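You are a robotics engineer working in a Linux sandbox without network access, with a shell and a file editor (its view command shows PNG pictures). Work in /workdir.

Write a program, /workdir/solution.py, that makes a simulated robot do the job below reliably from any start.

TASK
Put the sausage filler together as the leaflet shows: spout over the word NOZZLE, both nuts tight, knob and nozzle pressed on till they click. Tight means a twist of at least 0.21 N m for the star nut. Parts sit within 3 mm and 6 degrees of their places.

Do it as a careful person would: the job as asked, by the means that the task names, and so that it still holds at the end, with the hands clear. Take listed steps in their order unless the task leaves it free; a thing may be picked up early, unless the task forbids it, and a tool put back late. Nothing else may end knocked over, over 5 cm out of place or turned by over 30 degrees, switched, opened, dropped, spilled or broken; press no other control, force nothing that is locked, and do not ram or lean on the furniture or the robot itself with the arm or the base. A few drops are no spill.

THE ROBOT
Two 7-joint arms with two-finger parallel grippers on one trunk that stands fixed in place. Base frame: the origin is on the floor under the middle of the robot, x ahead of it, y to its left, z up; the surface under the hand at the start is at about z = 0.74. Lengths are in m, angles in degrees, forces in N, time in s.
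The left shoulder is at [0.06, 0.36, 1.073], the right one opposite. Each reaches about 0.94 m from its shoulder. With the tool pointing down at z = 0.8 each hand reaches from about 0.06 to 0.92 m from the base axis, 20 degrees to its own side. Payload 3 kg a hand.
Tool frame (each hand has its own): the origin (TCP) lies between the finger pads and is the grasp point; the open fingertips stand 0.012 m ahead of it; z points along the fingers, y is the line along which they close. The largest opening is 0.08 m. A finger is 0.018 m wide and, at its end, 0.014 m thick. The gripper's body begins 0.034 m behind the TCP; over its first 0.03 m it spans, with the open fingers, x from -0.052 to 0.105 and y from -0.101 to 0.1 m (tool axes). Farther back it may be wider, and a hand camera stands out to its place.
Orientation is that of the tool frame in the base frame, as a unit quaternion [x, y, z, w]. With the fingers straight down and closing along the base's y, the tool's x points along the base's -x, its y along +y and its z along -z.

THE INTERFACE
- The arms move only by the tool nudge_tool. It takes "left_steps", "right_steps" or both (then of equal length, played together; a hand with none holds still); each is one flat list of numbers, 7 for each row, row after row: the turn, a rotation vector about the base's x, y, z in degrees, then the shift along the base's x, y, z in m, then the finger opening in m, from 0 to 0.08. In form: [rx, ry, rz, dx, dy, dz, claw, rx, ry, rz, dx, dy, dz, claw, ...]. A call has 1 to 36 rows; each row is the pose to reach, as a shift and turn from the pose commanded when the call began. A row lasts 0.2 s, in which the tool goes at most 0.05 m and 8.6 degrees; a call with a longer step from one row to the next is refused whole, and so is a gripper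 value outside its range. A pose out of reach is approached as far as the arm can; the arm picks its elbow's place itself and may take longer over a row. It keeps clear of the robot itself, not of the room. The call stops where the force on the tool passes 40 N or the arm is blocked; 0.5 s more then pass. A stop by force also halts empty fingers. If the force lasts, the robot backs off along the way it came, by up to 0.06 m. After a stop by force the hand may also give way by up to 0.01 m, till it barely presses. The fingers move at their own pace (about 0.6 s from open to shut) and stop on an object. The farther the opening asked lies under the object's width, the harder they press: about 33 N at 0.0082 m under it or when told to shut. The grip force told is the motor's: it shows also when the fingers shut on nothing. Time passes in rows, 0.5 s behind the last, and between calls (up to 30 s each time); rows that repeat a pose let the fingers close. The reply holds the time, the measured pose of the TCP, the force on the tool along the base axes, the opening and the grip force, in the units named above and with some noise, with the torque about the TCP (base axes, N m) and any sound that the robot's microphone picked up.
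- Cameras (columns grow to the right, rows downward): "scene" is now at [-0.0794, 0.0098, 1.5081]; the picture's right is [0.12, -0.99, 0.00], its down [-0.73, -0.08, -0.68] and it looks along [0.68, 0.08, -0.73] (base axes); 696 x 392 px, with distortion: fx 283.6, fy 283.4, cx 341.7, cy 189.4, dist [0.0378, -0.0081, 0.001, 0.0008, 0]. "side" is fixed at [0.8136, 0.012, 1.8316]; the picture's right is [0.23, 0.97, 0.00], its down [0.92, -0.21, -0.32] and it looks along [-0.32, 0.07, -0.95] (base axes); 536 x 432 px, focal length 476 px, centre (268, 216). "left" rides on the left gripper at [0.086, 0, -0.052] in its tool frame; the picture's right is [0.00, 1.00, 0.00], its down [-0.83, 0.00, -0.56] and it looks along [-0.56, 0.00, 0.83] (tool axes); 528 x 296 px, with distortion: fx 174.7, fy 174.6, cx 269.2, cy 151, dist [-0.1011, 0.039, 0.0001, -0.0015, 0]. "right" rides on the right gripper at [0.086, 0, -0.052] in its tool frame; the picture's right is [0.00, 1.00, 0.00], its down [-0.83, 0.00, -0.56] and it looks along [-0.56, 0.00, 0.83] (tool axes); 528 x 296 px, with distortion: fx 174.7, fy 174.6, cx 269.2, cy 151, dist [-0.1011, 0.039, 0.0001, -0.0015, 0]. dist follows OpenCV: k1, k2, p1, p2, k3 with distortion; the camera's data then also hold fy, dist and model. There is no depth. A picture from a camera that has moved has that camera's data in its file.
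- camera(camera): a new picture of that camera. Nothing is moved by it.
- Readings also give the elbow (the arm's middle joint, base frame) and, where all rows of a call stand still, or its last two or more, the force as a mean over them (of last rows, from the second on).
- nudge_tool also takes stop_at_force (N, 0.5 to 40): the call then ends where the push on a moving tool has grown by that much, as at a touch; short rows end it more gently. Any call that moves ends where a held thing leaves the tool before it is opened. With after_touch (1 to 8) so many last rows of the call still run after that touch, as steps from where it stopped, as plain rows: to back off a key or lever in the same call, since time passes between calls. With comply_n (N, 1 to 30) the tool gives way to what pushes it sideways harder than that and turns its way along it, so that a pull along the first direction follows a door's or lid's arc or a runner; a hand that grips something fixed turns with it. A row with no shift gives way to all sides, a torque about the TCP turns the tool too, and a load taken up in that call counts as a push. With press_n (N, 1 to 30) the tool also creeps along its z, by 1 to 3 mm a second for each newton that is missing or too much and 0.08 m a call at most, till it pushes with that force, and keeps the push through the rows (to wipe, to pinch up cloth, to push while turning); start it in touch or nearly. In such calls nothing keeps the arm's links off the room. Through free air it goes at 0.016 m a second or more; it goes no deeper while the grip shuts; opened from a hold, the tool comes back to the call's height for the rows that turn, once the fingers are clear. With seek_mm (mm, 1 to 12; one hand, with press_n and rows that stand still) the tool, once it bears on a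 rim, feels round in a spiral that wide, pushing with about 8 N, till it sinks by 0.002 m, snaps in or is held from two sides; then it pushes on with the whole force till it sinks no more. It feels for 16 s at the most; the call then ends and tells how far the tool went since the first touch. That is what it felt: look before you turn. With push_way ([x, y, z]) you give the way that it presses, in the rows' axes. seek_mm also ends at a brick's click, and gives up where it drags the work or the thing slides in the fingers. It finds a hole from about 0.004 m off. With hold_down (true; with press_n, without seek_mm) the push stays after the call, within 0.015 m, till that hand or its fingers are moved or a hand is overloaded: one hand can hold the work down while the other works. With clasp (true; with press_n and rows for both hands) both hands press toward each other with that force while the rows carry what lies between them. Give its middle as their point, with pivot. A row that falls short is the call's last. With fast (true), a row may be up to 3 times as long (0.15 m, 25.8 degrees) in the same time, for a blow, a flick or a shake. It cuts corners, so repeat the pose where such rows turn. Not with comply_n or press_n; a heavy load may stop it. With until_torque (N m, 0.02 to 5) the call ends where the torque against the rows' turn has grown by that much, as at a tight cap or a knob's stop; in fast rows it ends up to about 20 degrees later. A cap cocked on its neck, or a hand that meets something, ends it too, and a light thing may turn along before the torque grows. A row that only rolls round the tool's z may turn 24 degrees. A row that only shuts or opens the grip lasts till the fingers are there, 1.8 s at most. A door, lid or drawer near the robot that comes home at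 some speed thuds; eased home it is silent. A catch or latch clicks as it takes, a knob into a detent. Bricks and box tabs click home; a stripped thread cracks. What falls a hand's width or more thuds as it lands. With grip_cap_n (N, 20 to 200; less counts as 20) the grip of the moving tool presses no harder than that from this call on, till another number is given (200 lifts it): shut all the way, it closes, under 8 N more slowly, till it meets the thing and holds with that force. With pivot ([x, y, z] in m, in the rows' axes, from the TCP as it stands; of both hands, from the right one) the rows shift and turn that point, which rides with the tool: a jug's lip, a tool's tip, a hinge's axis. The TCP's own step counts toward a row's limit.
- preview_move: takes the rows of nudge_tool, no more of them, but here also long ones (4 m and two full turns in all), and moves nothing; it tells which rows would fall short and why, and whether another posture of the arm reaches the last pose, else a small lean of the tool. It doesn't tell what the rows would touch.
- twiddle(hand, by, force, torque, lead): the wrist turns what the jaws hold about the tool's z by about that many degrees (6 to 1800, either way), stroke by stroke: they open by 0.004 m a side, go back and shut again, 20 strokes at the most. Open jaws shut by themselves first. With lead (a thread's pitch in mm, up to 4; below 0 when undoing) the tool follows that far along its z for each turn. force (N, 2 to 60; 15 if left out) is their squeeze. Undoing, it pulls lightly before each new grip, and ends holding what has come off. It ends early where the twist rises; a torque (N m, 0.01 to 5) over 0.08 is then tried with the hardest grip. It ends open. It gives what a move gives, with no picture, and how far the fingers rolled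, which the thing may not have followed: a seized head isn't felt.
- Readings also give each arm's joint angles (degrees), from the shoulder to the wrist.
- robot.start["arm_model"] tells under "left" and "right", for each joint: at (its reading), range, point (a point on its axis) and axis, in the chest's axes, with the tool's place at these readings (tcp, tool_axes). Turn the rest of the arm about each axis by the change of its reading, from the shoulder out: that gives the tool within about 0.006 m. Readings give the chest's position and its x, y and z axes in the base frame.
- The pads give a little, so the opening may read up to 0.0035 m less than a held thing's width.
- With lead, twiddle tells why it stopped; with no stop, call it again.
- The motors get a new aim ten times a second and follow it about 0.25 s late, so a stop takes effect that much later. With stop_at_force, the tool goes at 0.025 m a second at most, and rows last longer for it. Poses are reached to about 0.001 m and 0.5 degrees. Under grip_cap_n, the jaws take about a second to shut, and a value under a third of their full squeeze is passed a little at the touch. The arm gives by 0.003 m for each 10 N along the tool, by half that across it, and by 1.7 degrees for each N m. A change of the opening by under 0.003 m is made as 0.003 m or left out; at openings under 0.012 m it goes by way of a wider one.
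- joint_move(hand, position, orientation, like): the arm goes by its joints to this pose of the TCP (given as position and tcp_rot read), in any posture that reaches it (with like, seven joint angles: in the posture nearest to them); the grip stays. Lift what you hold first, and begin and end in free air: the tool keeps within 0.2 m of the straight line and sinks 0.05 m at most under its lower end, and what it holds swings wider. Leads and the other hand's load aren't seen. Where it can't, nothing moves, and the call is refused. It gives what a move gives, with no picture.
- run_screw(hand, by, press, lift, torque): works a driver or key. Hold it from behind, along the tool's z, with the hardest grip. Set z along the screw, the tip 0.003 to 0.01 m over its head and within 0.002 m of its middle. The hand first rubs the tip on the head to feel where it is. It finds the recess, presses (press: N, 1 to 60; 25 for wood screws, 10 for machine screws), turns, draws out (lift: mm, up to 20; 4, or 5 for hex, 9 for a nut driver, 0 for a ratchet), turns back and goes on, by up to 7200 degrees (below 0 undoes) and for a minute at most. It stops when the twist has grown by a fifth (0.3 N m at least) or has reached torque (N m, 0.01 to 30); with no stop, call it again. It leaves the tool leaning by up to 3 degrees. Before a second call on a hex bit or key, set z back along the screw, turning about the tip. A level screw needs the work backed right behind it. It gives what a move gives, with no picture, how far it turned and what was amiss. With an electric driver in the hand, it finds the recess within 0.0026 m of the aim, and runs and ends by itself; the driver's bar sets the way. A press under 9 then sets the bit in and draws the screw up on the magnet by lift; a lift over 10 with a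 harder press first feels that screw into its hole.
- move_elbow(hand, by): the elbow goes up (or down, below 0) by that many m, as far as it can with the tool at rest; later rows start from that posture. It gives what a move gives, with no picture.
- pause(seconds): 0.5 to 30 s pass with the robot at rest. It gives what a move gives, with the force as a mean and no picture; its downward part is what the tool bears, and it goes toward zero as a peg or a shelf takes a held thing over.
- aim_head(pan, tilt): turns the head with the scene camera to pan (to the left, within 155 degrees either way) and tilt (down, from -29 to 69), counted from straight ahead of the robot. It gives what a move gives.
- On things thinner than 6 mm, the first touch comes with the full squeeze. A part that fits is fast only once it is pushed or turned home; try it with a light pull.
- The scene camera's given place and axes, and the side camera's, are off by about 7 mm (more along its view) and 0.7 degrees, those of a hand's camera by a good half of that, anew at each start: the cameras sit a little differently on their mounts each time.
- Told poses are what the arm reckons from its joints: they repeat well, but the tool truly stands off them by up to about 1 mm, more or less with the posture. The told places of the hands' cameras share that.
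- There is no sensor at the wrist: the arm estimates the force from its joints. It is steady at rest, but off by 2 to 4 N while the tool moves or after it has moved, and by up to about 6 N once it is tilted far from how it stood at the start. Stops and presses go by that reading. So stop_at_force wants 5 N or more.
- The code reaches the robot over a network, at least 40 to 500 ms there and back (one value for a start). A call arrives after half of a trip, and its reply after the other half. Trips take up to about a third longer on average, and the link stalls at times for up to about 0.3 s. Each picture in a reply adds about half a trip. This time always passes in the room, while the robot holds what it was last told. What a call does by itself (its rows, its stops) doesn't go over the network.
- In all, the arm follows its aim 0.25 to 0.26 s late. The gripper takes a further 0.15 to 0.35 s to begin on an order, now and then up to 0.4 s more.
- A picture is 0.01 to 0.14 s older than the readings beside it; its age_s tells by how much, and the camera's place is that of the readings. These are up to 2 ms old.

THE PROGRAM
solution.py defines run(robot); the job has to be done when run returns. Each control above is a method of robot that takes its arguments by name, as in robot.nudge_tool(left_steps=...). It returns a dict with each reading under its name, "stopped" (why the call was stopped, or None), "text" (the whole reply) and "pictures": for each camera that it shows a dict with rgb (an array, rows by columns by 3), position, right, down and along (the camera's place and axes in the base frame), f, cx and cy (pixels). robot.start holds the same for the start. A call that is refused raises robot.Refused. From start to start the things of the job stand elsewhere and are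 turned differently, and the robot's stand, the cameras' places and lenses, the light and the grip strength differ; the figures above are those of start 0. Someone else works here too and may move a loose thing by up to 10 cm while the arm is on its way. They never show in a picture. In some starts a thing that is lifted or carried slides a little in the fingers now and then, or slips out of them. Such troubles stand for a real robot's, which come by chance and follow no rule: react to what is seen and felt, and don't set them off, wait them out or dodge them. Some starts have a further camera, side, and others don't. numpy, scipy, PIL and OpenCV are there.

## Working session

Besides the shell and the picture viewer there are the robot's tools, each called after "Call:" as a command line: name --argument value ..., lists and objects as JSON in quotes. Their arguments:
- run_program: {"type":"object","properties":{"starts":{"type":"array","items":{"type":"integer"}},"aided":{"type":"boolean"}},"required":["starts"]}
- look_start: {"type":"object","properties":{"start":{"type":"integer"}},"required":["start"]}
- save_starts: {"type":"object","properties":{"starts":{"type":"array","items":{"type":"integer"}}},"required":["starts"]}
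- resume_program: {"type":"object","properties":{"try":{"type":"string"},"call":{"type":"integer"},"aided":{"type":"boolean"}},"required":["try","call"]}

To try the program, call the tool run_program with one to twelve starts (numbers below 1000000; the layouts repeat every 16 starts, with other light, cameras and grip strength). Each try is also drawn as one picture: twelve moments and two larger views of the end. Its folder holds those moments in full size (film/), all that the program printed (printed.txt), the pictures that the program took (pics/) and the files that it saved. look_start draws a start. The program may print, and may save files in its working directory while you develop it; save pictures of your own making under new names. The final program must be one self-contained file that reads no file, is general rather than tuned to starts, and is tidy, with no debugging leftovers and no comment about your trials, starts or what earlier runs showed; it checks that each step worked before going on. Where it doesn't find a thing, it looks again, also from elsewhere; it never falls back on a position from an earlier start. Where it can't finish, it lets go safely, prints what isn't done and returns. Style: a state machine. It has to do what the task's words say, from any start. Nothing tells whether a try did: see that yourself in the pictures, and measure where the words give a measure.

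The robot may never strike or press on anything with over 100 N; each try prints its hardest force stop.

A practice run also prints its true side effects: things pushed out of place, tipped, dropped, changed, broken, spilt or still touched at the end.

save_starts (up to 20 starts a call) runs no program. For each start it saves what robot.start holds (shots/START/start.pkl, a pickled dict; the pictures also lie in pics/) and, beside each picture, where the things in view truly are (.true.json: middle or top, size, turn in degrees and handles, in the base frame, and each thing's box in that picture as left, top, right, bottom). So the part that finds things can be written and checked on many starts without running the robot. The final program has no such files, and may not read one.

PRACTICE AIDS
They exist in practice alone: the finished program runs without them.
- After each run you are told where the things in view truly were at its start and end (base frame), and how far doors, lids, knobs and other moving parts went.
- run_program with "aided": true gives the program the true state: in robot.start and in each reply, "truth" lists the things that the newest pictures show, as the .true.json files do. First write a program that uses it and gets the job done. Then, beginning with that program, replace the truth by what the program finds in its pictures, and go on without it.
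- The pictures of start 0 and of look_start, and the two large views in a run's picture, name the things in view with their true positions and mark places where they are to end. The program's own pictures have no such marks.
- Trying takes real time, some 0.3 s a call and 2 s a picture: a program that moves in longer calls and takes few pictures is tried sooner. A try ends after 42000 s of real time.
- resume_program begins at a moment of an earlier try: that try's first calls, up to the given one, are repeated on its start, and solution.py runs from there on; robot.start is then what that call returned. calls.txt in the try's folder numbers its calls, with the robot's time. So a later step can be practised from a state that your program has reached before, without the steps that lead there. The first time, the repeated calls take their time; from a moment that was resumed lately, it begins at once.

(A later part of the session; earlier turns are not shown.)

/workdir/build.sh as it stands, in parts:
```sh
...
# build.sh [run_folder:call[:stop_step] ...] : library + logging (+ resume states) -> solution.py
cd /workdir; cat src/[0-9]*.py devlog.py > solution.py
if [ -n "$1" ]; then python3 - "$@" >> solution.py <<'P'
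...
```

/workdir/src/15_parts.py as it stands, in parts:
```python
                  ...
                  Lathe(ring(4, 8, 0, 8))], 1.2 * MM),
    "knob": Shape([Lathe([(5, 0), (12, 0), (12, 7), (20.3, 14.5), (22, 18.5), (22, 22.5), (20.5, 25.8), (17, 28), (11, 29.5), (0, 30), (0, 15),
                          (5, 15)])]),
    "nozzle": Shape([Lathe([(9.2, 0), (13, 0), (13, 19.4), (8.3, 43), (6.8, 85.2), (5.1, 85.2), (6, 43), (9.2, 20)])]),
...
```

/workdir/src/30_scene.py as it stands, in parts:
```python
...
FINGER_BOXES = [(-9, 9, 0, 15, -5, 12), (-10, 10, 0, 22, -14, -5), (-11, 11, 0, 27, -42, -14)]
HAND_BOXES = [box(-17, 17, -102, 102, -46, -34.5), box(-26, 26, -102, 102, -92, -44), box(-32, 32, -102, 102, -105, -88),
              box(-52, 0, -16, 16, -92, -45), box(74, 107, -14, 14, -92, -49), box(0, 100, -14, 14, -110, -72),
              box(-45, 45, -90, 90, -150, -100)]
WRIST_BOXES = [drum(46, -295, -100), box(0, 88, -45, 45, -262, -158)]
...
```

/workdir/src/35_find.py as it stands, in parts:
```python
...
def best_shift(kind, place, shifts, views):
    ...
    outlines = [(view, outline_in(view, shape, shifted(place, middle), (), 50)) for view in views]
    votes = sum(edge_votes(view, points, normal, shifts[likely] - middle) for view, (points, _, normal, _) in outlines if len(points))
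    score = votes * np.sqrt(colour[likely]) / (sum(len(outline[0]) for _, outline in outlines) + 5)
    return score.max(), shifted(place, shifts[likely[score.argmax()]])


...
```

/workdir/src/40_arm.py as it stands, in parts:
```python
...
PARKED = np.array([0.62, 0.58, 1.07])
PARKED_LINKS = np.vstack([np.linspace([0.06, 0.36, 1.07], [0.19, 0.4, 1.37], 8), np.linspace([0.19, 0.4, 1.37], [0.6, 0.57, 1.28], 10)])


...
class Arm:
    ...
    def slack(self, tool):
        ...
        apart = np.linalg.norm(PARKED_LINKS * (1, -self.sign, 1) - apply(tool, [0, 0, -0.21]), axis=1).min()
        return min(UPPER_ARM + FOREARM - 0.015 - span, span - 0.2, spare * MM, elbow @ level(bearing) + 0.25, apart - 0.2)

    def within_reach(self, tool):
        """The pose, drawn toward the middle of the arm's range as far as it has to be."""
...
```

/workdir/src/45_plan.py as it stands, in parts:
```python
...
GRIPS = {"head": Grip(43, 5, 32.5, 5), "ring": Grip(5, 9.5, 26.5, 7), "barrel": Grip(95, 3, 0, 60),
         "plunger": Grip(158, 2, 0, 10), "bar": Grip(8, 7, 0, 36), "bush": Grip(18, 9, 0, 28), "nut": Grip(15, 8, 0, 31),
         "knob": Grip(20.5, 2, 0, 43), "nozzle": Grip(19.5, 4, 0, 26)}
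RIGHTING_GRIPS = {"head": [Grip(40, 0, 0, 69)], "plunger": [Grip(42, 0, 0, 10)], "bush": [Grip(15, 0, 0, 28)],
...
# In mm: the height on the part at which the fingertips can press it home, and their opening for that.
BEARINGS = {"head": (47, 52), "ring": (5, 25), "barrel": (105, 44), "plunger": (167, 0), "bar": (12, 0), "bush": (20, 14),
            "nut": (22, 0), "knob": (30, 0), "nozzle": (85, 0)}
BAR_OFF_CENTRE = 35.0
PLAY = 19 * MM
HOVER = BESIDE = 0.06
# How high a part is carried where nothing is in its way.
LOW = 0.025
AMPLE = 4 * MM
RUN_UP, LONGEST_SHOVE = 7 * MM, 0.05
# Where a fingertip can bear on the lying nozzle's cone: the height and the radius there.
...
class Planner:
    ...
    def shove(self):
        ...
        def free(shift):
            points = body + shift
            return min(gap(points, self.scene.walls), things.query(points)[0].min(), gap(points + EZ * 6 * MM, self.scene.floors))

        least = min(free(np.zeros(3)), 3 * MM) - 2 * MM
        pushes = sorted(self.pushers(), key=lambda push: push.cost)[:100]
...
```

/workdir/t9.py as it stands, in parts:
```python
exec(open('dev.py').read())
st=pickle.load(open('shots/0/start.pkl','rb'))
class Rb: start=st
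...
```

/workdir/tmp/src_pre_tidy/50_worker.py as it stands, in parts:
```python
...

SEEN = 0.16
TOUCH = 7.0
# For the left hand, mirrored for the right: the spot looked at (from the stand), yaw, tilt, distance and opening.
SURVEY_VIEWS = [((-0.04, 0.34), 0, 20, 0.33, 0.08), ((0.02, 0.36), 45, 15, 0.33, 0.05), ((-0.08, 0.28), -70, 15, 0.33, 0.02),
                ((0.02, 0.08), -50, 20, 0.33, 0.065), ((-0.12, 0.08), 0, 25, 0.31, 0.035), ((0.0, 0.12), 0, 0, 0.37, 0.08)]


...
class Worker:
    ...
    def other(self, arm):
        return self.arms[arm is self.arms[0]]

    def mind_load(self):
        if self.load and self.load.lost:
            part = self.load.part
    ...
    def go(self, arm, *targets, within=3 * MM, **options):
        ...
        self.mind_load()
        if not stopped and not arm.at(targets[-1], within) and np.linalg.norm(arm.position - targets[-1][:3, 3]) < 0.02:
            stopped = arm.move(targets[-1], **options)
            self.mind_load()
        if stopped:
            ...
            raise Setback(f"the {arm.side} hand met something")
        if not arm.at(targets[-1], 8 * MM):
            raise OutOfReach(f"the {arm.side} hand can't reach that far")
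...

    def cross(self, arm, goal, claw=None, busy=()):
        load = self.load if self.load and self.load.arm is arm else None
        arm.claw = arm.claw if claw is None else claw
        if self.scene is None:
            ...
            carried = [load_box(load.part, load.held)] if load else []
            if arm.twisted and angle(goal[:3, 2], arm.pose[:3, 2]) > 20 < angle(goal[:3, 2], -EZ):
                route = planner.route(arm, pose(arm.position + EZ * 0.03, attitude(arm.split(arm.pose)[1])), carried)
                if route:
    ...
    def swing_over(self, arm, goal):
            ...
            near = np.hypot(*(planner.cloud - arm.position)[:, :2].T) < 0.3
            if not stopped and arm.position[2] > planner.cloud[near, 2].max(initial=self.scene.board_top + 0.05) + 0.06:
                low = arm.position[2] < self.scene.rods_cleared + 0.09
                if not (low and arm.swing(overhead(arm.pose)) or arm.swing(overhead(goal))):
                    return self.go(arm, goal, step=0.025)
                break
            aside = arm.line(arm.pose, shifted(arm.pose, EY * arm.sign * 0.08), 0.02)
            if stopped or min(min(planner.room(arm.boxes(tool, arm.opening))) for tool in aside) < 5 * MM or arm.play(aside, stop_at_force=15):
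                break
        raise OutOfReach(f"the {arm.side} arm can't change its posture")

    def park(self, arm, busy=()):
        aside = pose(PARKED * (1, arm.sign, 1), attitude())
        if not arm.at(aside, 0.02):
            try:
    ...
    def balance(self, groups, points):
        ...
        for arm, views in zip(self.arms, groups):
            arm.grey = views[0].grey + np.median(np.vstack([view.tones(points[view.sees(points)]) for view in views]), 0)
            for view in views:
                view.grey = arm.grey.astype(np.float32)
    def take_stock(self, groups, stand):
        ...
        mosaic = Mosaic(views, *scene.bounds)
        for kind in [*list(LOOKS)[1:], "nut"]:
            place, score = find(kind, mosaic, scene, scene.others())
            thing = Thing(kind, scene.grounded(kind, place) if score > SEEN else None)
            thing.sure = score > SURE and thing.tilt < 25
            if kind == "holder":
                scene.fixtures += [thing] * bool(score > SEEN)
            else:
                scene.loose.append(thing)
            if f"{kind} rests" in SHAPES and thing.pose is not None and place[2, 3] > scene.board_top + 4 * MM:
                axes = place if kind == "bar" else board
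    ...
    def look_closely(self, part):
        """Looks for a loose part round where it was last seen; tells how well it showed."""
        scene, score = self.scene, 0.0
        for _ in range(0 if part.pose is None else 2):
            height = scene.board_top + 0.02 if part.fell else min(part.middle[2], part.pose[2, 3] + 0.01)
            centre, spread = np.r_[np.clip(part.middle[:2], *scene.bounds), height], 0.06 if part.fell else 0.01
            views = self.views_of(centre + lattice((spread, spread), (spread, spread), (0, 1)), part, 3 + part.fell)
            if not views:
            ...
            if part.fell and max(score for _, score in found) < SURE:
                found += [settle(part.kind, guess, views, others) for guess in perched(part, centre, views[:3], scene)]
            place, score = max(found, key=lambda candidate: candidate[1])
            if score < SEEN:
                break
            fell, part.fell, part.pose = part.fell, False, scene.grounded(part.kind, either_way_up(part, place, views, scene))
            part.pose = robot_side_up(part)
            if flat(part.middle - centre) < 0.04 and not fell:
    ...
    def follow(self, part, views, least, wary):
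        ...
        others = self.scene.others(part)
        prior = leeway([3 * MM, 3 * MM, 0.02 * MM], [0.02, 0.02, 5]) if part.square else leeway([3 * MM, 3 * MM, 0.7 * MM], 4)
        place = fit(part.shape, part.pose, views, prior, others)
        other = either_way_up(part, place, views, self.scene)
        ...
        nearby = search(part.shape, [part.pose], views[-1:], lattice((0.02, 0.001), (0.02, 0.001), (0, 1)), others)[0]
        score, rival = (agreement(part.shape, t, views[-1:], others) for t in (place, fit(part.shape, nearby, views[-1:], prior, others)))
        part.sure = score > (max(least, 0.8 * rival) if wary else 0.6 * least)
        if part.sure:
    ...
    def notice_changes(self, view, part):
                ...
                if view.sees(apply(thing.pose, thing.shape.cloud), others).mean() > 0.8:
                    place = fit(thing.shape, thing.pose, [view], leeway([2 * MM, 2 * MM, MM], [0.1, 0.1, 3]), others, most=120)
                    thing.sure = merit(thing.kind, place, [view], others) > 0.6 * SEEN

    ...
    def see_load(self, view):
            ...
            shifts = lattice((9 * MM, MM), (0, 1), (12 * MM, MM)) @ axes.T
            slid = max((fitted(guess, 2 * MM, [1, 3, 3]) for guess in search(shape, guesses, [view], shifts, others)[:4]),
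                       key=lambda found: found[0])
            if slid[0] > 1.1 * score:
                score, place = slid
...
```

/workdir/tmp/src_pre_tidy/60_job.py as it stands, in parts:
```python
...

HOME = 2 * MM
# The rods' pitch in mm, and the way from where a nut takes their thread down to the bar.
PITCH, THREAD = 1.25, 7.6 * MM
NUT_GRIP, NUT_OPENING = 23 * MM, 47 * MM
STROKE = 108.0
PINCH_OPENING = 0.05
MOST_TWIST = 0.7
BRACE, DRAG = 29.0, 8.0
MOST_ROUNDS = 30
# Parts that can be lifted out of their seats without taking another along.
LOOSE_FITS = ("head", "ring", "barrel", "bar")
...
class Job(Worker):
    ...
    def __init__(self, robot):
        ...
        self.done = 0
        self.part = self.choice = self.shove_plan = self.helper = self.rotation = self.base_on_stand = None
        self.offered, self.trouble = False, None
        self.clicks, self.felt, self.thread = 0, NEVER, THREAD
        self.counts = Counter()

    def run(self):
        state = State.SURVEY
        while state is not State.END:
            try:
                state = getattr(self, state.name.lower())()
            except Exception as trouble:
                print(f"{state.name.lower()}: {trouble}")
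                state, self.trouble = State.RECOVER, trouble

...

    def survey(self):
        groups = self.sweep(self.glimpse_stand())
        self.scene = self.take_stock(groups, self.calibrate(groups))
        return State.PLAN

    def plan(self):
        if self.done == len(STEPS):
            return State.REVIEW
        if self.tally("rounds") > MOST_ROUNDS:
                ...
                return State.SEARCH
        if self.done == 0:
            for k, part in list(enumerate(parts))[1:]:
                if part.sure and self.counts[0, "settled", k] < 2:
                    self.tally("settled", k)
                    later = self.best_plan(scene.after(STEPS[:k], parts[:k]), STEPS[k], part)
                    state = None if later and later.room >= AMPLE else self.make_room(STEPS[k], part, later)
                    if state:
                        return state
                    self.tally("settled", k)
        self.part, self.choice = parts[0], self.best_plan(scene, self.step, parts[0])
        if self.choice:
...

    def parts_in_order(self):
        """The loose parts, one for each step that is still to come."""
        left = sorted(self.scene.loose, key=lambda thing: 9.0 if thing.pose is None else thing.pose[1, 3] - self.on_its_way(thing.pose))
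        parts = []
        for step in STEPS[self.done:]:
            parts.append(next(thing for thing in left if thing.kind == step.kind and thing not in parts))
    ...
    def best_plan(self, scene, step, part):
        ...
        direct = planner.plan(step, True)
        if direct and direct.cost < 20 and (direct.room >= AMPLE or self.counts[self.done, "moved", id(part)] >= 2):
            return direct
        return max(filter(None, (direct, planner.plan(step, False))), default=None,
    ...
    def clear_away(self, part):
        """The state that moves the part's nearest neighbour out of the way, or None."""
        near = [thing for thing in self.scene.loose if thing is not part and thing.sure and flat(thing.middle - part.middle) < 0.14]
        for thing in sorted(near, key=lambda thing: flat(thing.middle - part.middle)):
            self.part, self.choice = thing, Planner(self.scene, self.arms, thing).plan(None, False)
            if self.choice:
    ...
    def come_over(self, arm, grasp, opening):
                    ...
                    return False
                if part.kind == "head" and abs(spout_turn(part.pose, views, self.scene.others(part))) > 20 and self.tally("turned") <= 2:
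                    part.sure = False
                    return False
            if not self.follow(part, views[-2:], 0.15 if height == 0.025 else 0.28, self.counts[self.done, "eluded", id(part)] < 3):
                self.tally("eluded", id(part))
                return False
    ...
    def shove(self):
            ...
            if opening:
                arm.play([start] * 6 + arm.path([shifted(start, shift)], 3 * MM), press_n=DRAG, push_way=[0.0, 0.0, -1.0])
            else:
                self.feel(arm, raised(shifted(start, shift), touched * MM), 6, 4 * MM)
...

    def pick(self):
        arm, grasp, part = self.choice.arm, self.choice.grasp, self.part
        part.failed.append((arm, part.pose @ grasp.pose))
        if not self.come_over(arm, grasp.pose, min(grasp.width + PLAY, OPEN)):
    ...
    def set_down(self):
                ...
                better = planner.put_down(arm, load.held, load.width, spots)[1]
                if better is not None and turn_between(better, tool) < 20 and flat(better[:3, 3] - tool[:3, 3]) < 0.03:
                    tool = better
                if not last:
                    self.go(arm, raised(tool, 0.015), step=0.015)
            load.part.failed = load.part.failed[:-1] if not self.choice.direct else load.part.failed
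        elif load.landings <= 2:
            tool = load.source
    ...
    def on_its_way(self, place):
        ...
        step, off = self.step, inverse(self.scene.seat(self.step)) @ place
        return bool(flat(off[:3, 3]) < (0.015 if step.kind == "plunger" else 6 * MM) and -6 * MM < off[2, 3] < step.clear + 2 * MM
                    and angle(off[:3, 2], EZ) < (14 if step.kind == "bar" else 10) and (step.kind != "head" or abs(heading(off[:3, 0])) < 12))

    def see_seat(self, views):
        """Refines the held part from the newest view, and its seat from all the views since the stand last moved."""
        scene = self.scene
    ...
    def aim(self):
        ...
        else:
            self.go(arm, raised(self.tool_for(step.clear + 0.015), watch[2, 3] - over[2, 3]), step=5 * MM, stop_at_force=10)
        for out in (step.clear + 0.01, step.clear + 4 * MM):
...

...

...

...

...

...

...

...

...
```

```bash
cd /workdir && cat > tmp/e2.py <<'E'
import sys; sys.path.insert(0,'/workdir')
from ed import *
sub('15','''(20.5, 25.8), (17, 28), (11, 29.5), (0, 30), (0, 15),
                          (5, 15)])]),''','''(20.5, 25.8), (17, 28),
                          (11, 29.5), (0, 30), (0, 15), (5, 15)])]),''')
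sub('30','''HAND_BOXES = [box(-17, 17, -102, 102, -46, -34.5), box(-26, 26, -102, 102, -92, -44), box(-32, 32, -102, 102, -105, -88),
              box(-52, 0, -16, 16, -92, -45), box(74, 107, -14, 14, -92, -49), box(0, 100, -14, 14, -110, -72),
              box(-45, 45, -90, 90, -150, -100)]''','''HAND_BOXES = [box(-17, 17, -102, 102, -46, -34.5), box(-26, 26, -102, 102, -92, -44),
              box(-32, 32, -102, 102, -105, -88), box(-52, 0, -16, 16, -92, -45), box(74, 107, -14, 14, -92, -49),
              box(0, 100, -14, 14, -110, -72), box(-45, 45, -90, 90, -150, -100)]''')
sub('35','''    votes = sum(edge_votes(view, points, normal, shifts[likely] - middle) for view, (points, _, normal, _) in outlines if len(points))
''','''    votes = sum(edge_votes(view, points, normal, shifts[likely] - middle)
                for view, (points, _, normal, _) in outlines if len(points))
''')
sub('40','''[0.19, 0.4, 1.37], 8), np.linspace(''','''[0.19, 0.4, 1.37], 8),
                          np.linspace(''')
sub('40','''        return min(UPPER_ARM + FOREARM - 0.015 - span, span - 0.2, spare * MM, elbow @ level(bearing) + 0.25, apart - 0.2)
''','''        return min(UPPER_ARM + FOREARM - 0.015 - span, span - 0.2, spare * MM,
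                   elbow @ level(bearing) + 0.25, apart - 0.2)
''')
sub('45','''Grip(18, 9, 0, 28), "nut": Grip(15, 8, 0, 31),
         "knob"''','''Grip(18, 9, 0, 28),
         "nut": Grip(15, 8, 0, 31), "knob"''')
sub('45','''"bar": (12, 0), "bush": (20, 14),
            "nut"''','''"bar": (12, 0),
            "bush": (20, 14), "nut"''')
sub('45','''            return min(gap(points, self.scene.walls), things.query(points)[0].min(), gap(points + EZ * 6 * MM, self.scene.floors))
''','''            return min(gap(points, self.scene.walls), things.query(points)[0].min(),
                       gap(points + EZ * 6 * MM, self.scene.floors))
''')
sub('45','''BAR_OFF_CENTRE = 35.0
PLAY = 19 * MM
HOVER = BESIDE = 0.06
''','''# In mm: the bar is held this far from its middle, where the plunger's rod comes through.
BAR_OFF_CENTRE = 35.0
# How much wider than a part the fingers open round it.
PLAY = 19 * MM
# How far over its goal, or beside it, a hand halts to look.
HOVER = BESIDE = 0.06
''')
sub('45','''AMPLE = 4 * MM
RUN_UP''','''# The room round a hand that is enough for a safe grasp.
AMPLE = 4 * MM
RUN_UP''')
# ---- worker
sub('50','''SEEN = 0.16
TOUCH = 7.0
''','''# The merit from which a part counts as seen, and the force (N) that counts as a touch.
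SEEN = 0.16
TOUCH = 7.0
''')
sub('50','''SURVEY_VIEWS = [((-0.04, 0.34), 0, 20, 0.33, 0.08), ((0.02, 0.36), 45, 15, 0.33, 0.05), ((-0.08, 0.28), -70, 15, 0.33, 0.02),
                ((0.02, 0.08), -50, 20, 0.33, 0.065), ((-0.12, 0.08), 0, 25, 0.31, 0.035), ((0.0, 0.12), 0, 0, 0.37, 0.08)]''',
'''SURVEY_VIEWS = [((-0.04, 0.34), 0, 20, 0.33, 0.08), ((0.02, 0.36), 45, 15, 0.33, 0.05),
                ((-0.08, 0.28), -70, 15, 0.33, 0.02), ((0.02, 0.08), -50, 20, 0.33, 0.065),
                ((-0.12, 0.08), 0, 25, 0.31, 0.035), ((0.0, 0.12), 0, 0, 0.37, 0.08)]''')
sub('50','''        return self.arms[arm is self.arms[0]]

    def mind_load(self):
''','''        return self.rig.right if arm is self.rig.left else self.rig.left

    def mind_load(self):
        """Raises Slip if the held part is gone."""
''')
sub('50','''        if not stopped and not arm.at(targets[-1], within) and np.linalg.norm(arm.position - targets[-1][:3, 3]) < 0.02:
            stopped = arm.move(targets[-1], **options)
''','''        goal = targets[-1]
        if not stopped and not arm.at(goal, within) and np.linalg.norm(arm.position - goal[:3, 3]) < 0.02:
            stopped = arm.move(goal, **options)
''')
sub('50','''        if not arm.at(targets[-1], 8 * MM):''','''        if not arm.at(goal, 8 * MM):''')
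sub('50','''    def cross(self, arm, goal, claw=None, busy=()):
''','''    def cross(self, arm, goal, claw=None, busy=()):
        """Goes to the goal over everything in the scene and past the busy arms."""
''')
sub('50','''            if arm.twisted and angle(goal[:3, 2], arm.pose[:3, 2]) > 20 < angle(goal[:3, 2], -EZ):
''','''            if arm.twisted and min(angle(goal[:3, 2], arm.pose[:3, 2]), angle(goal[:3, 2], -EZ)) > 20:
''')
sub('50','''            if not stopped and arm.position[2] > planner.cloud[near, 2].max(initial=self.scene.board_top + 0.05) + 0.06:
                low = arm.position[2] < self.scene.rods_cleared + 0.09
                if not (low and arm.swing(overhead(arm.pose)) or arm.swing(overhead(goal))):
                    return self.go(arm, goal, step=0.025)
                break
            aside = arm.line(arm.pose, shifted(arm.pose, EY * arm.sign * 0.08), 0.02)
            if stopped or min(min(planner.room(arm.boxes(tool, arm.opening))) for tool in aside) < 5 * MM or arm.play(aside, stop_at_force=15):
                break
''','''            tallest = planner.cloud[near, 2].max(initial=self.scene.board_top + 0.05)
            if not stopped and arm.position[2] > tallest + 0.06:
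                if arm.position[2] < self.scene.rods_cleared + 0.09:
                    stopped = arm.swing(overhead(arm.pose))
                if stopped or arm.swing(overhead(goal)):
                    break
                return self.go(arm, goal, step=0.025)
            aside = arm.line(arm.pose, shifted(arm.pose, EY * arm.sign * 0.08), 0.02)
            room = min(min(planner.room(arm.boxes(tool, arm.opening))) for tool in aside)
            if stopped or room < 5 * MM or arm.play(aside, stop_at_force=15):
                break
''')
sub('50','''    def park(self, arm, busy=()):
''','''    def park(self, arm, busy=()):
        """Takes the arm to where it waits, out of the other's way."""
''')
sub('50','''            arm.grey = views[0].grey + np.median(np.vstack([view.tones(points[view.sees(points)]) for view in views]), 0)
''','''            tones = np.vstack([view.tones(points[view.sees(points)]) for view in views])
            arm.grey = views[0].grey + np.median(tones, 0)
''')
sub('50','''        for kind in [*list(LOOKS)[1:], "nut"]:
''','''        for kind in SOUGHT:
''')
sub('50','''            if kind == "holder":
                scene.fixtures += [thing] * bool(score > SEEN)
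            else:
                scene.loose.append(thing)
''','''            if kind != "holder":
                scene.loose.append(thing)
            elif score > SEEN:
                scene.fixtures.append(thing)
''')
sub('50','''# For the left hand, mirrored for the right: the spot''','''# What is looked for on the board, the plainest first.
SOUGHT = ("bar", "ring", "head", "barrel", "plunger", "nozzle", "holder", "knob", "bush", "nut", "nut")
# For the left hand, mirrored for the right: the spot''')
sub('50','''        scene, score = self.scene, 0.0
        for _ in range(0 if part.pose is None else 2):
''','''        scene, score = self.scene, 0.0
        if part.pose is None:
            return score
        for _ in range(2):
''')
sub('50','''                found += [settle(part.kind, guess, views, others) for guess in perched(part, centre, views[:3], scene)]
''','''                guesses = perched(part, centre, views[:3], scene)
                found += [settle(part.kind, guess, views, others) for guess in guesses]
''')
sub('50','''            fell, part.fell, part.pose = part.fell, False, scene.grounded(part.kind, either_way_up(part, place, views, scene))
''','''            fell, part.fell = part.fell, False
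            part.pose = scene.grounded(part.kind, either_way_up(part, place, views, scene))
''')
sub('50','''        prior = leeway([3 * MM, 3 * MM, 0.02 * MM], [0.02, 0.02, 5]) if part.square else leeway([3 * MM, 3 * MM, 0.7 * MM], 4)
''','''        if part.square:
            prior = leeway([3 * MM, 3 * MM, 0.02 * MM], [0.02, 0.02, 5])
        else:
            prior = leeway([3 * MM, 3 * MM, 0.7 * MM], 4)
''')
sub('50','''        score, rival = (agreement(part.shape, t, views[-1:], others) for t in (place, fit(part.shape, nearby, views[-1:], prior, others)))
''','''        nearby = fit(part.shape, nearby, views[-1:], prior, others)
        score, rival = (agreement(part.shape, t, views[-1:], others) for t in (place, nearby))
''')
sub('50','''                    place = fit(thing.shape, thing.pose, [view], leeway([2 * MM, 2 * MM, MM], [0.1, 0.1, 3]), others, most=120)
''','''                    prior = leeway([2 * MM, 2 * MM, MM], [0.1, 0.1, 3])
                    place = fit(thing.shape, thing.pose, [view], prior, others, most=120)
''')
sub('50','''            slid = max((fitted(guess, 2 * MM, [1, 3, 3]) for guess in search(shape, guesses, [view], shifts, others)[:4]),
                       key=lambda found: found[0])
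''','''            guesses = search(shape, guesses, [view], shifts, others)[:4]
            slid = max((fitted(guess, 2 * MM, [1, 3, 3]) for guess in guesses), key=lambda found: found[0])
''')
# ---- job
sub('60','''HOME = 2 * MM
''','''# How near to its seat a part counts as home.
HOME = 2 * MM
''')
sub('60','''NUT_GRIP, NUT_OPENING = 23 * MM, 47 * MM
STROKE = 108.0
PINCH_OPENING = 0.05
MOST_TWIST = 0.7
BRACE, DRAG = 29.0, 8.0
MOST_ROUNDS = 30
''','''# The TCP's height over a nut's foot, and the opening that lets the nut's lobes pass.
NUT_GRIP, NUT_OPENING = 23 * MM, 47 * MM
# A tightening stroke, and the twist (N m) at which it ends: well over what counts as tight.
STROKE, MOST_TWIST = 108.0, 0.7
PINCH_OPENING = 0.05
# The pushes (N) that hold the filler down and that let a fingertip drag the nozzle.
BRACE, DRAG = 29.0, 8.0
# How often one step may be planned anew or be set back.
MOST_ROUNDS, MOST_SETBACKS = 30, 12
''')
sub('60','''        self.part = self.choice = self.shove_plan = self.helper = self.rotation = self.base_on_stand = None
        self.offered, self.trouble = False, None
        self.clicks, self.felt, self.thread = 0, NEVER, THREAD
        self.counts = Counter()
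''','''        self.counts = Counter()
        self.trouble = None
        # The part at hand, the plan for taking it or for shoving it, and the arm that holds the filler down.
        self.part = self.choice = self.shove_plan = self.helper = None
        # For fitting: the tool's attitude, where the seat's part stands, and whether the part has reached the seat.
        self.rotation = self.base_on_stand = None
        self.offered = False
        # The clicks heard before this step, the way left to the seat by touch, and a nut's by the count of its turns.
        self.clicks, self.felt, self.thread = 0, NEVER, THREAD
''')
sub('60','''                print(f"{state.name.lower()}: {trouble}")
''','''                print(f"Setback at the {self.step.name}: {trouble}.")
''')
sub('60','''    def survey(self):
''','''    def survey(self):
        """Looks over the whole place and finds the stand and the parts."""
''')
sub('60','''    def plan(self):
''','''    def plan(self):
        """Chooses what to do next for the present step."""
''')
sub('60','''        if self.done == 0:
            for k, part in list(enumerate(parts))[1:]:
                if part.sure and self.counts[0, "settled", k] < 2:
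                    self.tally("settled", k)
                    later = self.best_plan(scene.after(STEPS[:k], parts[:k]), STEPS[k], part)
                    state = None if later and later.room >= AMPLE else self.make_room(STEPS[k], part, later)
                    if state:
                        return state
                    self.tally("settled", k)
        self.part, self.choice''','''        state = self.prepare(parts) if self.done == 0 else None
        if state:
            return state
        self.part, self.choice''')
sub('60','''    def parts_in_order(self):
        """The loose parts, one for each step that is still to come."""
        left = sorted(self.scene.loose, key=lambda thing: 9.0 if thing.pose is None else thing.pose[1, 3] - self.on_its_way(thing.pose))
        parts = []
''','''    def prepare(self, parts):
        """The state that moves a part now which would be hard to take once the filler has grown, or None."""
        for k, part in list(enumerate(parts))[1:]:
            if part.sure and self.counts[0, "settled", k] < 2:
                self.tally("settled", k)
                later = self.best_plan(self.scene.after(STEPS[:k], parts[:k]), STEPS[k], part)
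                state = None if later and later.room >= AMPLE else self.make_room(STEPS[k], part, later)
                if state:
                    return state
                self.tally("settled", k)
        return None

    def parts_in_order(self):
        """The loose parts, one for each step that is still to come."""
        def rank(thing):
            """Of two like parts, one that is on its way in comes first, else the one on the right."""
            return NEVER if thing.pose is None else thing.pose[1, 3] - self.on_its_way(thing.pose)

        left, parts = sorted(self.scene.loose, key=rank), []
''')
sub('60','''        if direct and direct.cost < 20 and (direct.room >= AMPLE or self.counts[self.done, "moved", id(part)] >= 2):
''','''        if direct and direct.cost < 20 and (direct.room >= AMPLE or self.counts[self.done, "moved", id(part)] >= 2):
''')
sub('60','''        near = [thing for thing in self.scene.loose if thing is not part and thing.sure and flat(thing.middle - part.middle) < 0.14]
''','''        near = [thing for thing in self.scene.loose
                if thing is not part and thing.sure and flat(thing.middle - part.middle) < 0.14]
''')
sub('60','''                if part.kind == "head" and abs(spout_turn(part.pose, views, self.scene.others(part))) > 20 and self.tally("turned") <= 2:
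                    part.sure = False
                    return False
            if not self.follow(part, views[-2:], 0.15 if height == 0.025 else 0.28, self.counts[self.done, "eluded", id(part)] < 3):
''','''                askew = part.kind == "head" and abs(spout_turn(part.pose, views, self.scene.others(part))) > 20
                if askew and self.tally("turned") <= 2:
                    part.sure = False
                    return False
            wary = self.counts[self.done, "eluded", id(part)] < 3
            if not self.follow(part, views[-2:], 0.15 if height == 0.025 else 0.28, wary):
''')
sub('60','''                arm.play([start] * 6 + arm.path([shifted(start, shift)], 3 * MM), press_n=DRAG, push_way=[0.0, 0.0, -1.0])
''','''                rows = [start] * 6 + arm.path([shifted(start, shift)], 3 * MM)
                arm.play(rows, press_n=DRAG, push_way=[0.0, 0.0, -1.0])
''')
sub('60','''    def pick(self):
''','''    def pick(self):
        """Takes the part up as chosen, and sees that it has come along."""
''')
sub('60','''                if better is not None and turn_between(better, tool) < 20 and flat(better[:3, 3] - tool[:3, 3]) < 0.03:
''','''                if better is not None and turn_between(better, tool) < 20 and flat((better - tool)[:3, 3]) < 0.03:
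''')
sub('60','''            load.part.failed = load.part.failed[:-1] if not self.choice.direct else load.part.failed
''','''            if not self.choice.direct:
                del load.part.failed[-1:]
''')
sub('60','''        return bool(flat(off[:3, 3]) < (0.015 if step.kind == "plunger" else 6 * MM) and -6 * MM < off[2, 3] < step.clear + 2 * MM
                    and angle(off[:3, 2], EZ) < (14 if step.kind == "bar" else 10) and (step.kind != "head" or abs(heading(off[:3, 0])) < 12))
''','''        return bool(flat(off[:3, 3]) < (0.015 if step.kind == "plunger" else 6 * MM)
                    and -6 * MM < off[2, 3] < step.clear + 2 * MM
                    and angle(off[:3, 2], EZ) < (14 if step.kind == "bar" else 10)
                    and (step.kind != "head" or abs(heading(off[:3, 0])) < 12))
''')
sub('60','''            self.go(arm, raised(self.tool_for(step.clear + 0.015), watch[2, 3] - over[2, 3]), step=5 * MM, stop_at_force=10)
''','''            above = raised(self.tool_for(step.clear + 0.015), watch[2, 3] - over[2, 3])
            self.go(arm, above, step=5 * MM, stop_at_force=10)
''')
sub('60','''    def insert(self):
''','''    def insert(self):
        """Puts the held part into its seat, pushes it home if it needs that, and lets it go."""
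''')
sub('60','''            if self.rig.clicks == self.clicks and self.way_left(load.pose) > step.mouth / 2 and not self.on_its_way(load.pose):
''','''            outside = self.way_left(load.pose) > step.mouth / 2
            if outside and self.rig.clicks == self.clicks and not self.on_its_way(load.pose):
''')
sub('60','''            if self.rig.clicks > clicks or (arm.position - before) @ way < 0.7 * MM or (arm.position - start) @ way > left + 5 * MM:
''','''            stalled, past = (arm.position - before) @ way < 0.7 * MM, (arm.position - start) @ way > left + 5 * MM
            if self.rig.clicks > clicks or stalled or past:
''')
sub('60','''            """Bright steel is known by its edges alone; of the plunger's rod, the more that stands out, the more it counts."""
            if part.kind == "plunger":
                bare, seated = (sum(len(outline_in(view, shape, t, others, 240)[0]) + 1 for view in views) for t in (place, seat))
''','''            """Bright steel is known by its edges alone; the plunger's rod counts the more, the more of it shows."""
            if part.kind == "plunger":
                bare, seated = (sum(len(outline_in(view, shape, t, others, 240)[0]) + 1 for view in views)
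                                for t in (place, seat))
''')
sub('60','''        guesses = [spun(shifted(seat, seat[:3, 2] * out), spin) for out in np.arange(0, step.clear + MM, 2 * MM) for spin in spins]
''','''        guesses = [spun(shifted(seat, seat[:3, 2] * out), spin)
                   for out in np.arange(0, step.clear + MM, 2 * MM) for spin in spins]
''')
sub('60','''        places = [fit(shape, guess, views, prior, others, (3, 2, 1.5, 1.2)) for guess in (max(guesses, key=shown), part.pose)]
''','''        places = [fit(shape, guess, views, prior, others, (3, 2, 1.5, 1.2))
                  for guess in (max(guesses, key=shown), part.pose)]
''')
sub('60','''                self.choice = step.kind in LOOSE_FITS and self.best_plan(scene, step, part)
''','''                self.choice = self.best_plan(scene, step, part) if step.kind in LOOSE_FITS else None
''')
sub('60','''        return State.PINCH if step.kind == "head" or unsettled and self.tally("pinches") <= 2 else self.advance()
''','''        if step.kind == "head" or (unsettled and self.tally("pinches") <= 2):
            return State.PINCH
        return self.advance()
''')
sub('60','''            return first and self.clear_away(head) or self.advance()
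''','''            return (self.clear_away(head) if first else None) or self.advance()
''')
sub('60','''    def advance(self):
''','''    def advance(self):
        """Counts the part as fitted and turns to the next step."""
''')
sub('60','''            self.push_home(arm, min(step.push + 6, 30), way, self.way_left(self.part.pose))
''','''            self.push_home(arm, min(step.push + 6, 30), way, self.way_left(self.part.pose))
''')
sub('60','''        nut.pose = fit(nut.shape, guess, [view], leeway([0.4 * MM, 0.4 * MM, 2 * MM], [0.3, 0.3, 5]), others, (2, 1.5, 1.2))
''','''        prior = leeway([0.4 * MM, 0.4 * MM, 2 * MM], [0.3, 0.3, 5])
        nut.pose = fit(nut.shape, guess, [view], prior, others, (2, 1.5, 1.2))
''')
sub('60','''        return pose(nut.pose[:3, 3] + EZ * NUT_GRIP, self.scene.stand.pose[:3, :3] @ attitude(STROKE / 2 - 90 * arm.sign))
''','''        rotation = self.scene.stand.pose[:3, :3] @ attitude(STROKE / 2 - 90 * arm.sign)
        return pose(nut.pose[:3, 3] + EZ * NUT_GRIP, rotation)
''')
sub('60','''        """Screws the nut down to just over the bar. The count of its turns tells that more finely than a picture does."""''',
'''        """Screws the nut down to just over the bar. The count of its turns tells that more finely than a picture."""''')
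sub('60','''        """Gives the nut two strokes with the hardest grip, as long as it follows them; tells whether it turned at all."""''',
'''        """Gives the nut up to two strokes with the hardest grip; tells whether it still followed one."""''')
sub('60','''            stopped = arm.move(raised(spun(start, STROKE), -PITCH * MM * STROKE / 360), spin=6, until_torque=MOST_TWIST)
''','''            end = raised(spun(start, STROKE), -PITCH * MM * STROKE / 360)
            stopped = arm.move(end, spin=6, until_torque=MOST_TWIST)
''')
sub('60','''        """The first nut stops short of the bar, which it would tilt; then both are tightened by turns till neither gives."""''',
'''        """The first nut stops short of the bar, which it would tilt; then both are tightened till neither gives."""''')
sub('60','''    def recover(self):
        if self.tally("setbacks") > 12:
''','''    def recover(self):
        """After a setback: puts down what is held, brings the hands clear, and has things looked at again."""
        if self.tally("setbacks") > MOST_SETBACKS:
''')
sub('60','''        if self.offered or self.part and self.part.fell and flat(self.part.pose[:3, 3] - self.scene.seat(self.step)[:3, 3]) < 0.04:
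            return State.CHECK
        if self.part in self.scene.loose and not isinstance(self.trouble, OutOfReach):
            self.part.sure = False
''','''        part, seat = self.part, self.scene.seat(self.step)
        if self.offered or (part and part.fell and flat((part.pose - seat)[:3, 3]) < 0.04):
            return State.CHECK
        if part in self.scene.loose and not isinstance(self.trouble, OutOfReach):
            part.sure = False
''')
sub('60','''        views = self.views_of(np.vstack([apply(thing.pose, thing.shape.cloud) for thing in scene.fitted[-5:]]), None, 3)
''','''        outside = np.vstack([apply(thing.pose, thing.shape.cloud) for thing in scene.fitted[-5:]])
        views = self.views_of(outside, None, 3)
''')
sub('60','''        print("Not done: " + ", ".join(step.name for step in STEPS[self.done:]) + ".")
        for _ in range(4 if self.scene else 0):
''','''        """Tells what isn't done, sets down what is held and takes the arms out of the way."""
        print(f"Not done: {', '.join(step.name for step in STEPS[self.done:]) or 'the last look at the filler'}.")
        if self.scene is None:
            return State.END
        for _ in range(4):
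''')
sub('60','''                print(f"give_up: {trouble}")
''','''                print(f"Setback while coming clear: {trouble}.")
''')
E
python3 tmp/e2.py && awk 'length > 120 {print FILENAME": "FNR": "$0}' src/*.py; ./build.sh && echo built
cat > t55.py <<'E'
# unused names / undefined names in src
import ast,glob,re,builtins,symtable
s=''.join(open(f).read() for f in sorted(glob.glob('src/[0-9]*.py')))
t=ast.parse(s)
used={}
for n in ast.walk(t):
    if isinstance(n,ast.Name) and isinstance(n.ctx,ast.Load): used[n.id]=1
    if isinstance(n,ast.Attribute) and isinstance(n.ctx,ast.Load): used[n.attr]=1
states=set(x.lower() for x in re.findall(r'^    ([A-Z_]+) = auto',s,re.M))
for n in ast.walk(t):
    if isinstance(n,(ast.FunctionDef,ast.ClassDef)) and n.name not in used and n.name not in states and not n.name.startswith('__'): print('unused def',n.name)
    if isinstance(n,ast.Attribute) and isinstance(n.ctx,ast.Store) and n.attr not in used: print('unused attr',n.attr)
    if isinstance(n,ast.alias) and (n.asname or n.name) not in used: print('unused import',n.name)
top=symtable.symtable(s,'x','exec'); G={x.get_name() for x in top.get_symbols() if x.is_assigned() or x.is_imported() or x.is_namespace()}
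for g in G:
    if g not in used and g!='run': print('unused global',g)
def walk(tb):
    for x in tb.get_symbols():
        if x.is_global() and x.get_name() not in G and not hasattr(builtins,x.get_name()): print('undefined',tb.get_name(),x.get_name())
    for c in tb.get_children(): walk(c)
walk(top)
for f in ast.walk(t):
    if isinstance(f,ast.FunctionDef):
        L={n.id for n in ast.walk(f) if isinstance(n,ast.Name) and isinstance(n.ctx,ast.Load)}
        S={n.id for n in ast.walk(f) if isinstance(n,ast.Name) and isinstance(n.ctx,ast.Store)}|{a.arg for a in f.args.args}
        u=S-L-{'_','self'}
        if u: print('unused local',f.name,u)
E
python3 t55.py
```

```text
built
```

```bash
cd /workdir && export OMP_NUM_THREADS=1 && cat > t56.py <<'E'
import glob,pickle,types,sys,numpy as np,time
def load(d):
    m=types.ModuleType(d.replace('/','_')); sys.modules[m.__name__]=m; exec(compile(''.join(open(f).read() for f in sorted(glob.glob(d+'/[0-9]*.py'))),d,'exec'),m.__dict__); return m
A,B=load('tmp/src_pre_tidy'),load('src')
START=pickle.load(open('shots/0/start.pkl','rb'))
class R: start=START
def job(M,S):
    j=M.Job(R()); g={w:[] for w in('fix','fit','loose')}
    for k,p,w,s in S['things']: t=M.Thing(k,None if p is None else np.array(p)); t.sure=s; g[w].append(t)
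    sc=M.Scene(np.array(S['board']),g['fix'][0].pose,g['fit'][0].pose); sc.fixtures,sc.fitted,sc.loose,sc.stand=g['fix'],g['fit'],g['loose'],g['fit'][0]
    j.scene=sc; j.done=S['done']; return j
def flat(x):
    if x is None: return [-99]
    if hasattr(x,'side'): return [x.sign]
    if isinstance(x,(tuple,list)): return [z for y in x for z in flat(y)]
    if hasattr(x,'value'): return [x.value]
    return list(np.ravel(np.asarray(x,float)))
def same(name,f):
    a,b=flat(f(A)),flat(f(B)); ok=len(a)==len(b) and np.allclose(a,b,atol=1e-9)
    if not ok: print('DIFF',name,a[:6],b[:6])
    return ok
n=0;t0=time.time()
for d in ['037_start52','037_start54','037_start60','037_start63']:
    SN=pickle.load(open(f'runs/{d}/snap.pkl','rb')); keys=list(SN)
    for k in keys[3::3]:
        S=SN[k]
        if S['done']>=10: continue
        def f(M):
            j=job(M,S); st=j.plan(); out=[st,j.choice,j.shove_plan]
            if st is M.State.PICK:
                P=M.Planner(j.scene,j.arms,j.part); arm=j.choice.arm; held=M.held_by(j.choice.grasp)
                out+=[P.route(arm,M.raised(j.part.pose@j.choice.grasp.pose,.1)),P.viewpoints(M.apply(j.part.pose,j.part.shape.cloud)[::20],j.scene.others(j.part),2)]
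                c,t=P.put_down(arm,held,j.choice.grasp.width,P.spots()); out+=[c,t]
                if t is not None: out.append(P.untipped(arm,t,held))
                if j.choice.direct:
                    t=P.seating(arm,j.step,held)[1]; out.append(P.lookout(arm,M.raised(t,j.step.clear+.015),held))
                    j.part.pose=j.scene.seat(j.step); out.append(M.Planner(j.scene,j.arms,j.part).bearing(j.step))
            return out
        n+=same((d,k),f)
print(n,'same',round(time.time()-t0))
for kind in A.GRIPS:
    for tilt in (0,10,30,60,95,170,180):
        same((kind,tilt),lambda M:[M.relay_grasps(M.Thing(kind,M.resting(kind,tilt,33))),M.fitting_grasps(M.Thing(kind,M.resting(kind,tilt,33)))])
for d in ['037_start53','037_start56']:
    L=pickle.load(open(f'runs/{d}/log.pkl','rb'))
    def f(M):
        j=M.Job(R()); V=[l for l in L if l['side']!='scene'][:12]
        groups=[[M.View(l['pic'],None,l['opening']) for l in V if l['side']==s] for s in('left','right')]
        sc=j.take_stock(groups,j.calibrate(groups)); ring=sc.loose[1]
        return [t.pose for t in sc.fitted+sc.fixtures+sc.loose]+[M.perched(ring,sc.stand.middle,groups[0][3:],sc),M.toppled('nut',sc.loose[-1].middle,groups[1],sc,[])]
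    print(d,same(d,f))
E
timeout 560 python3 t56.py
```

```text
27 same 182
037_start53 True
037_start56 True
```

```bash
cd /workdir && cat src/[0-9]*.py > solution.py && python3 -c "
import solution; print(solution.run)" && grep -n -i -E "open\(|pickle|\.load\(|truth|imwrite|\.save\(|TODO|debug|trial|start [0-9]" solution.py; wc -l solution.py; md5sum solution.py; rm -rf tmp/src_038 __pycache__; cp -r src tmp/src_038
```

```text
<function run at 0x7fb8fba8ee80>
2905 solution.py
634f152c8e270e092e71f2f9b35d5190  solution.py
```

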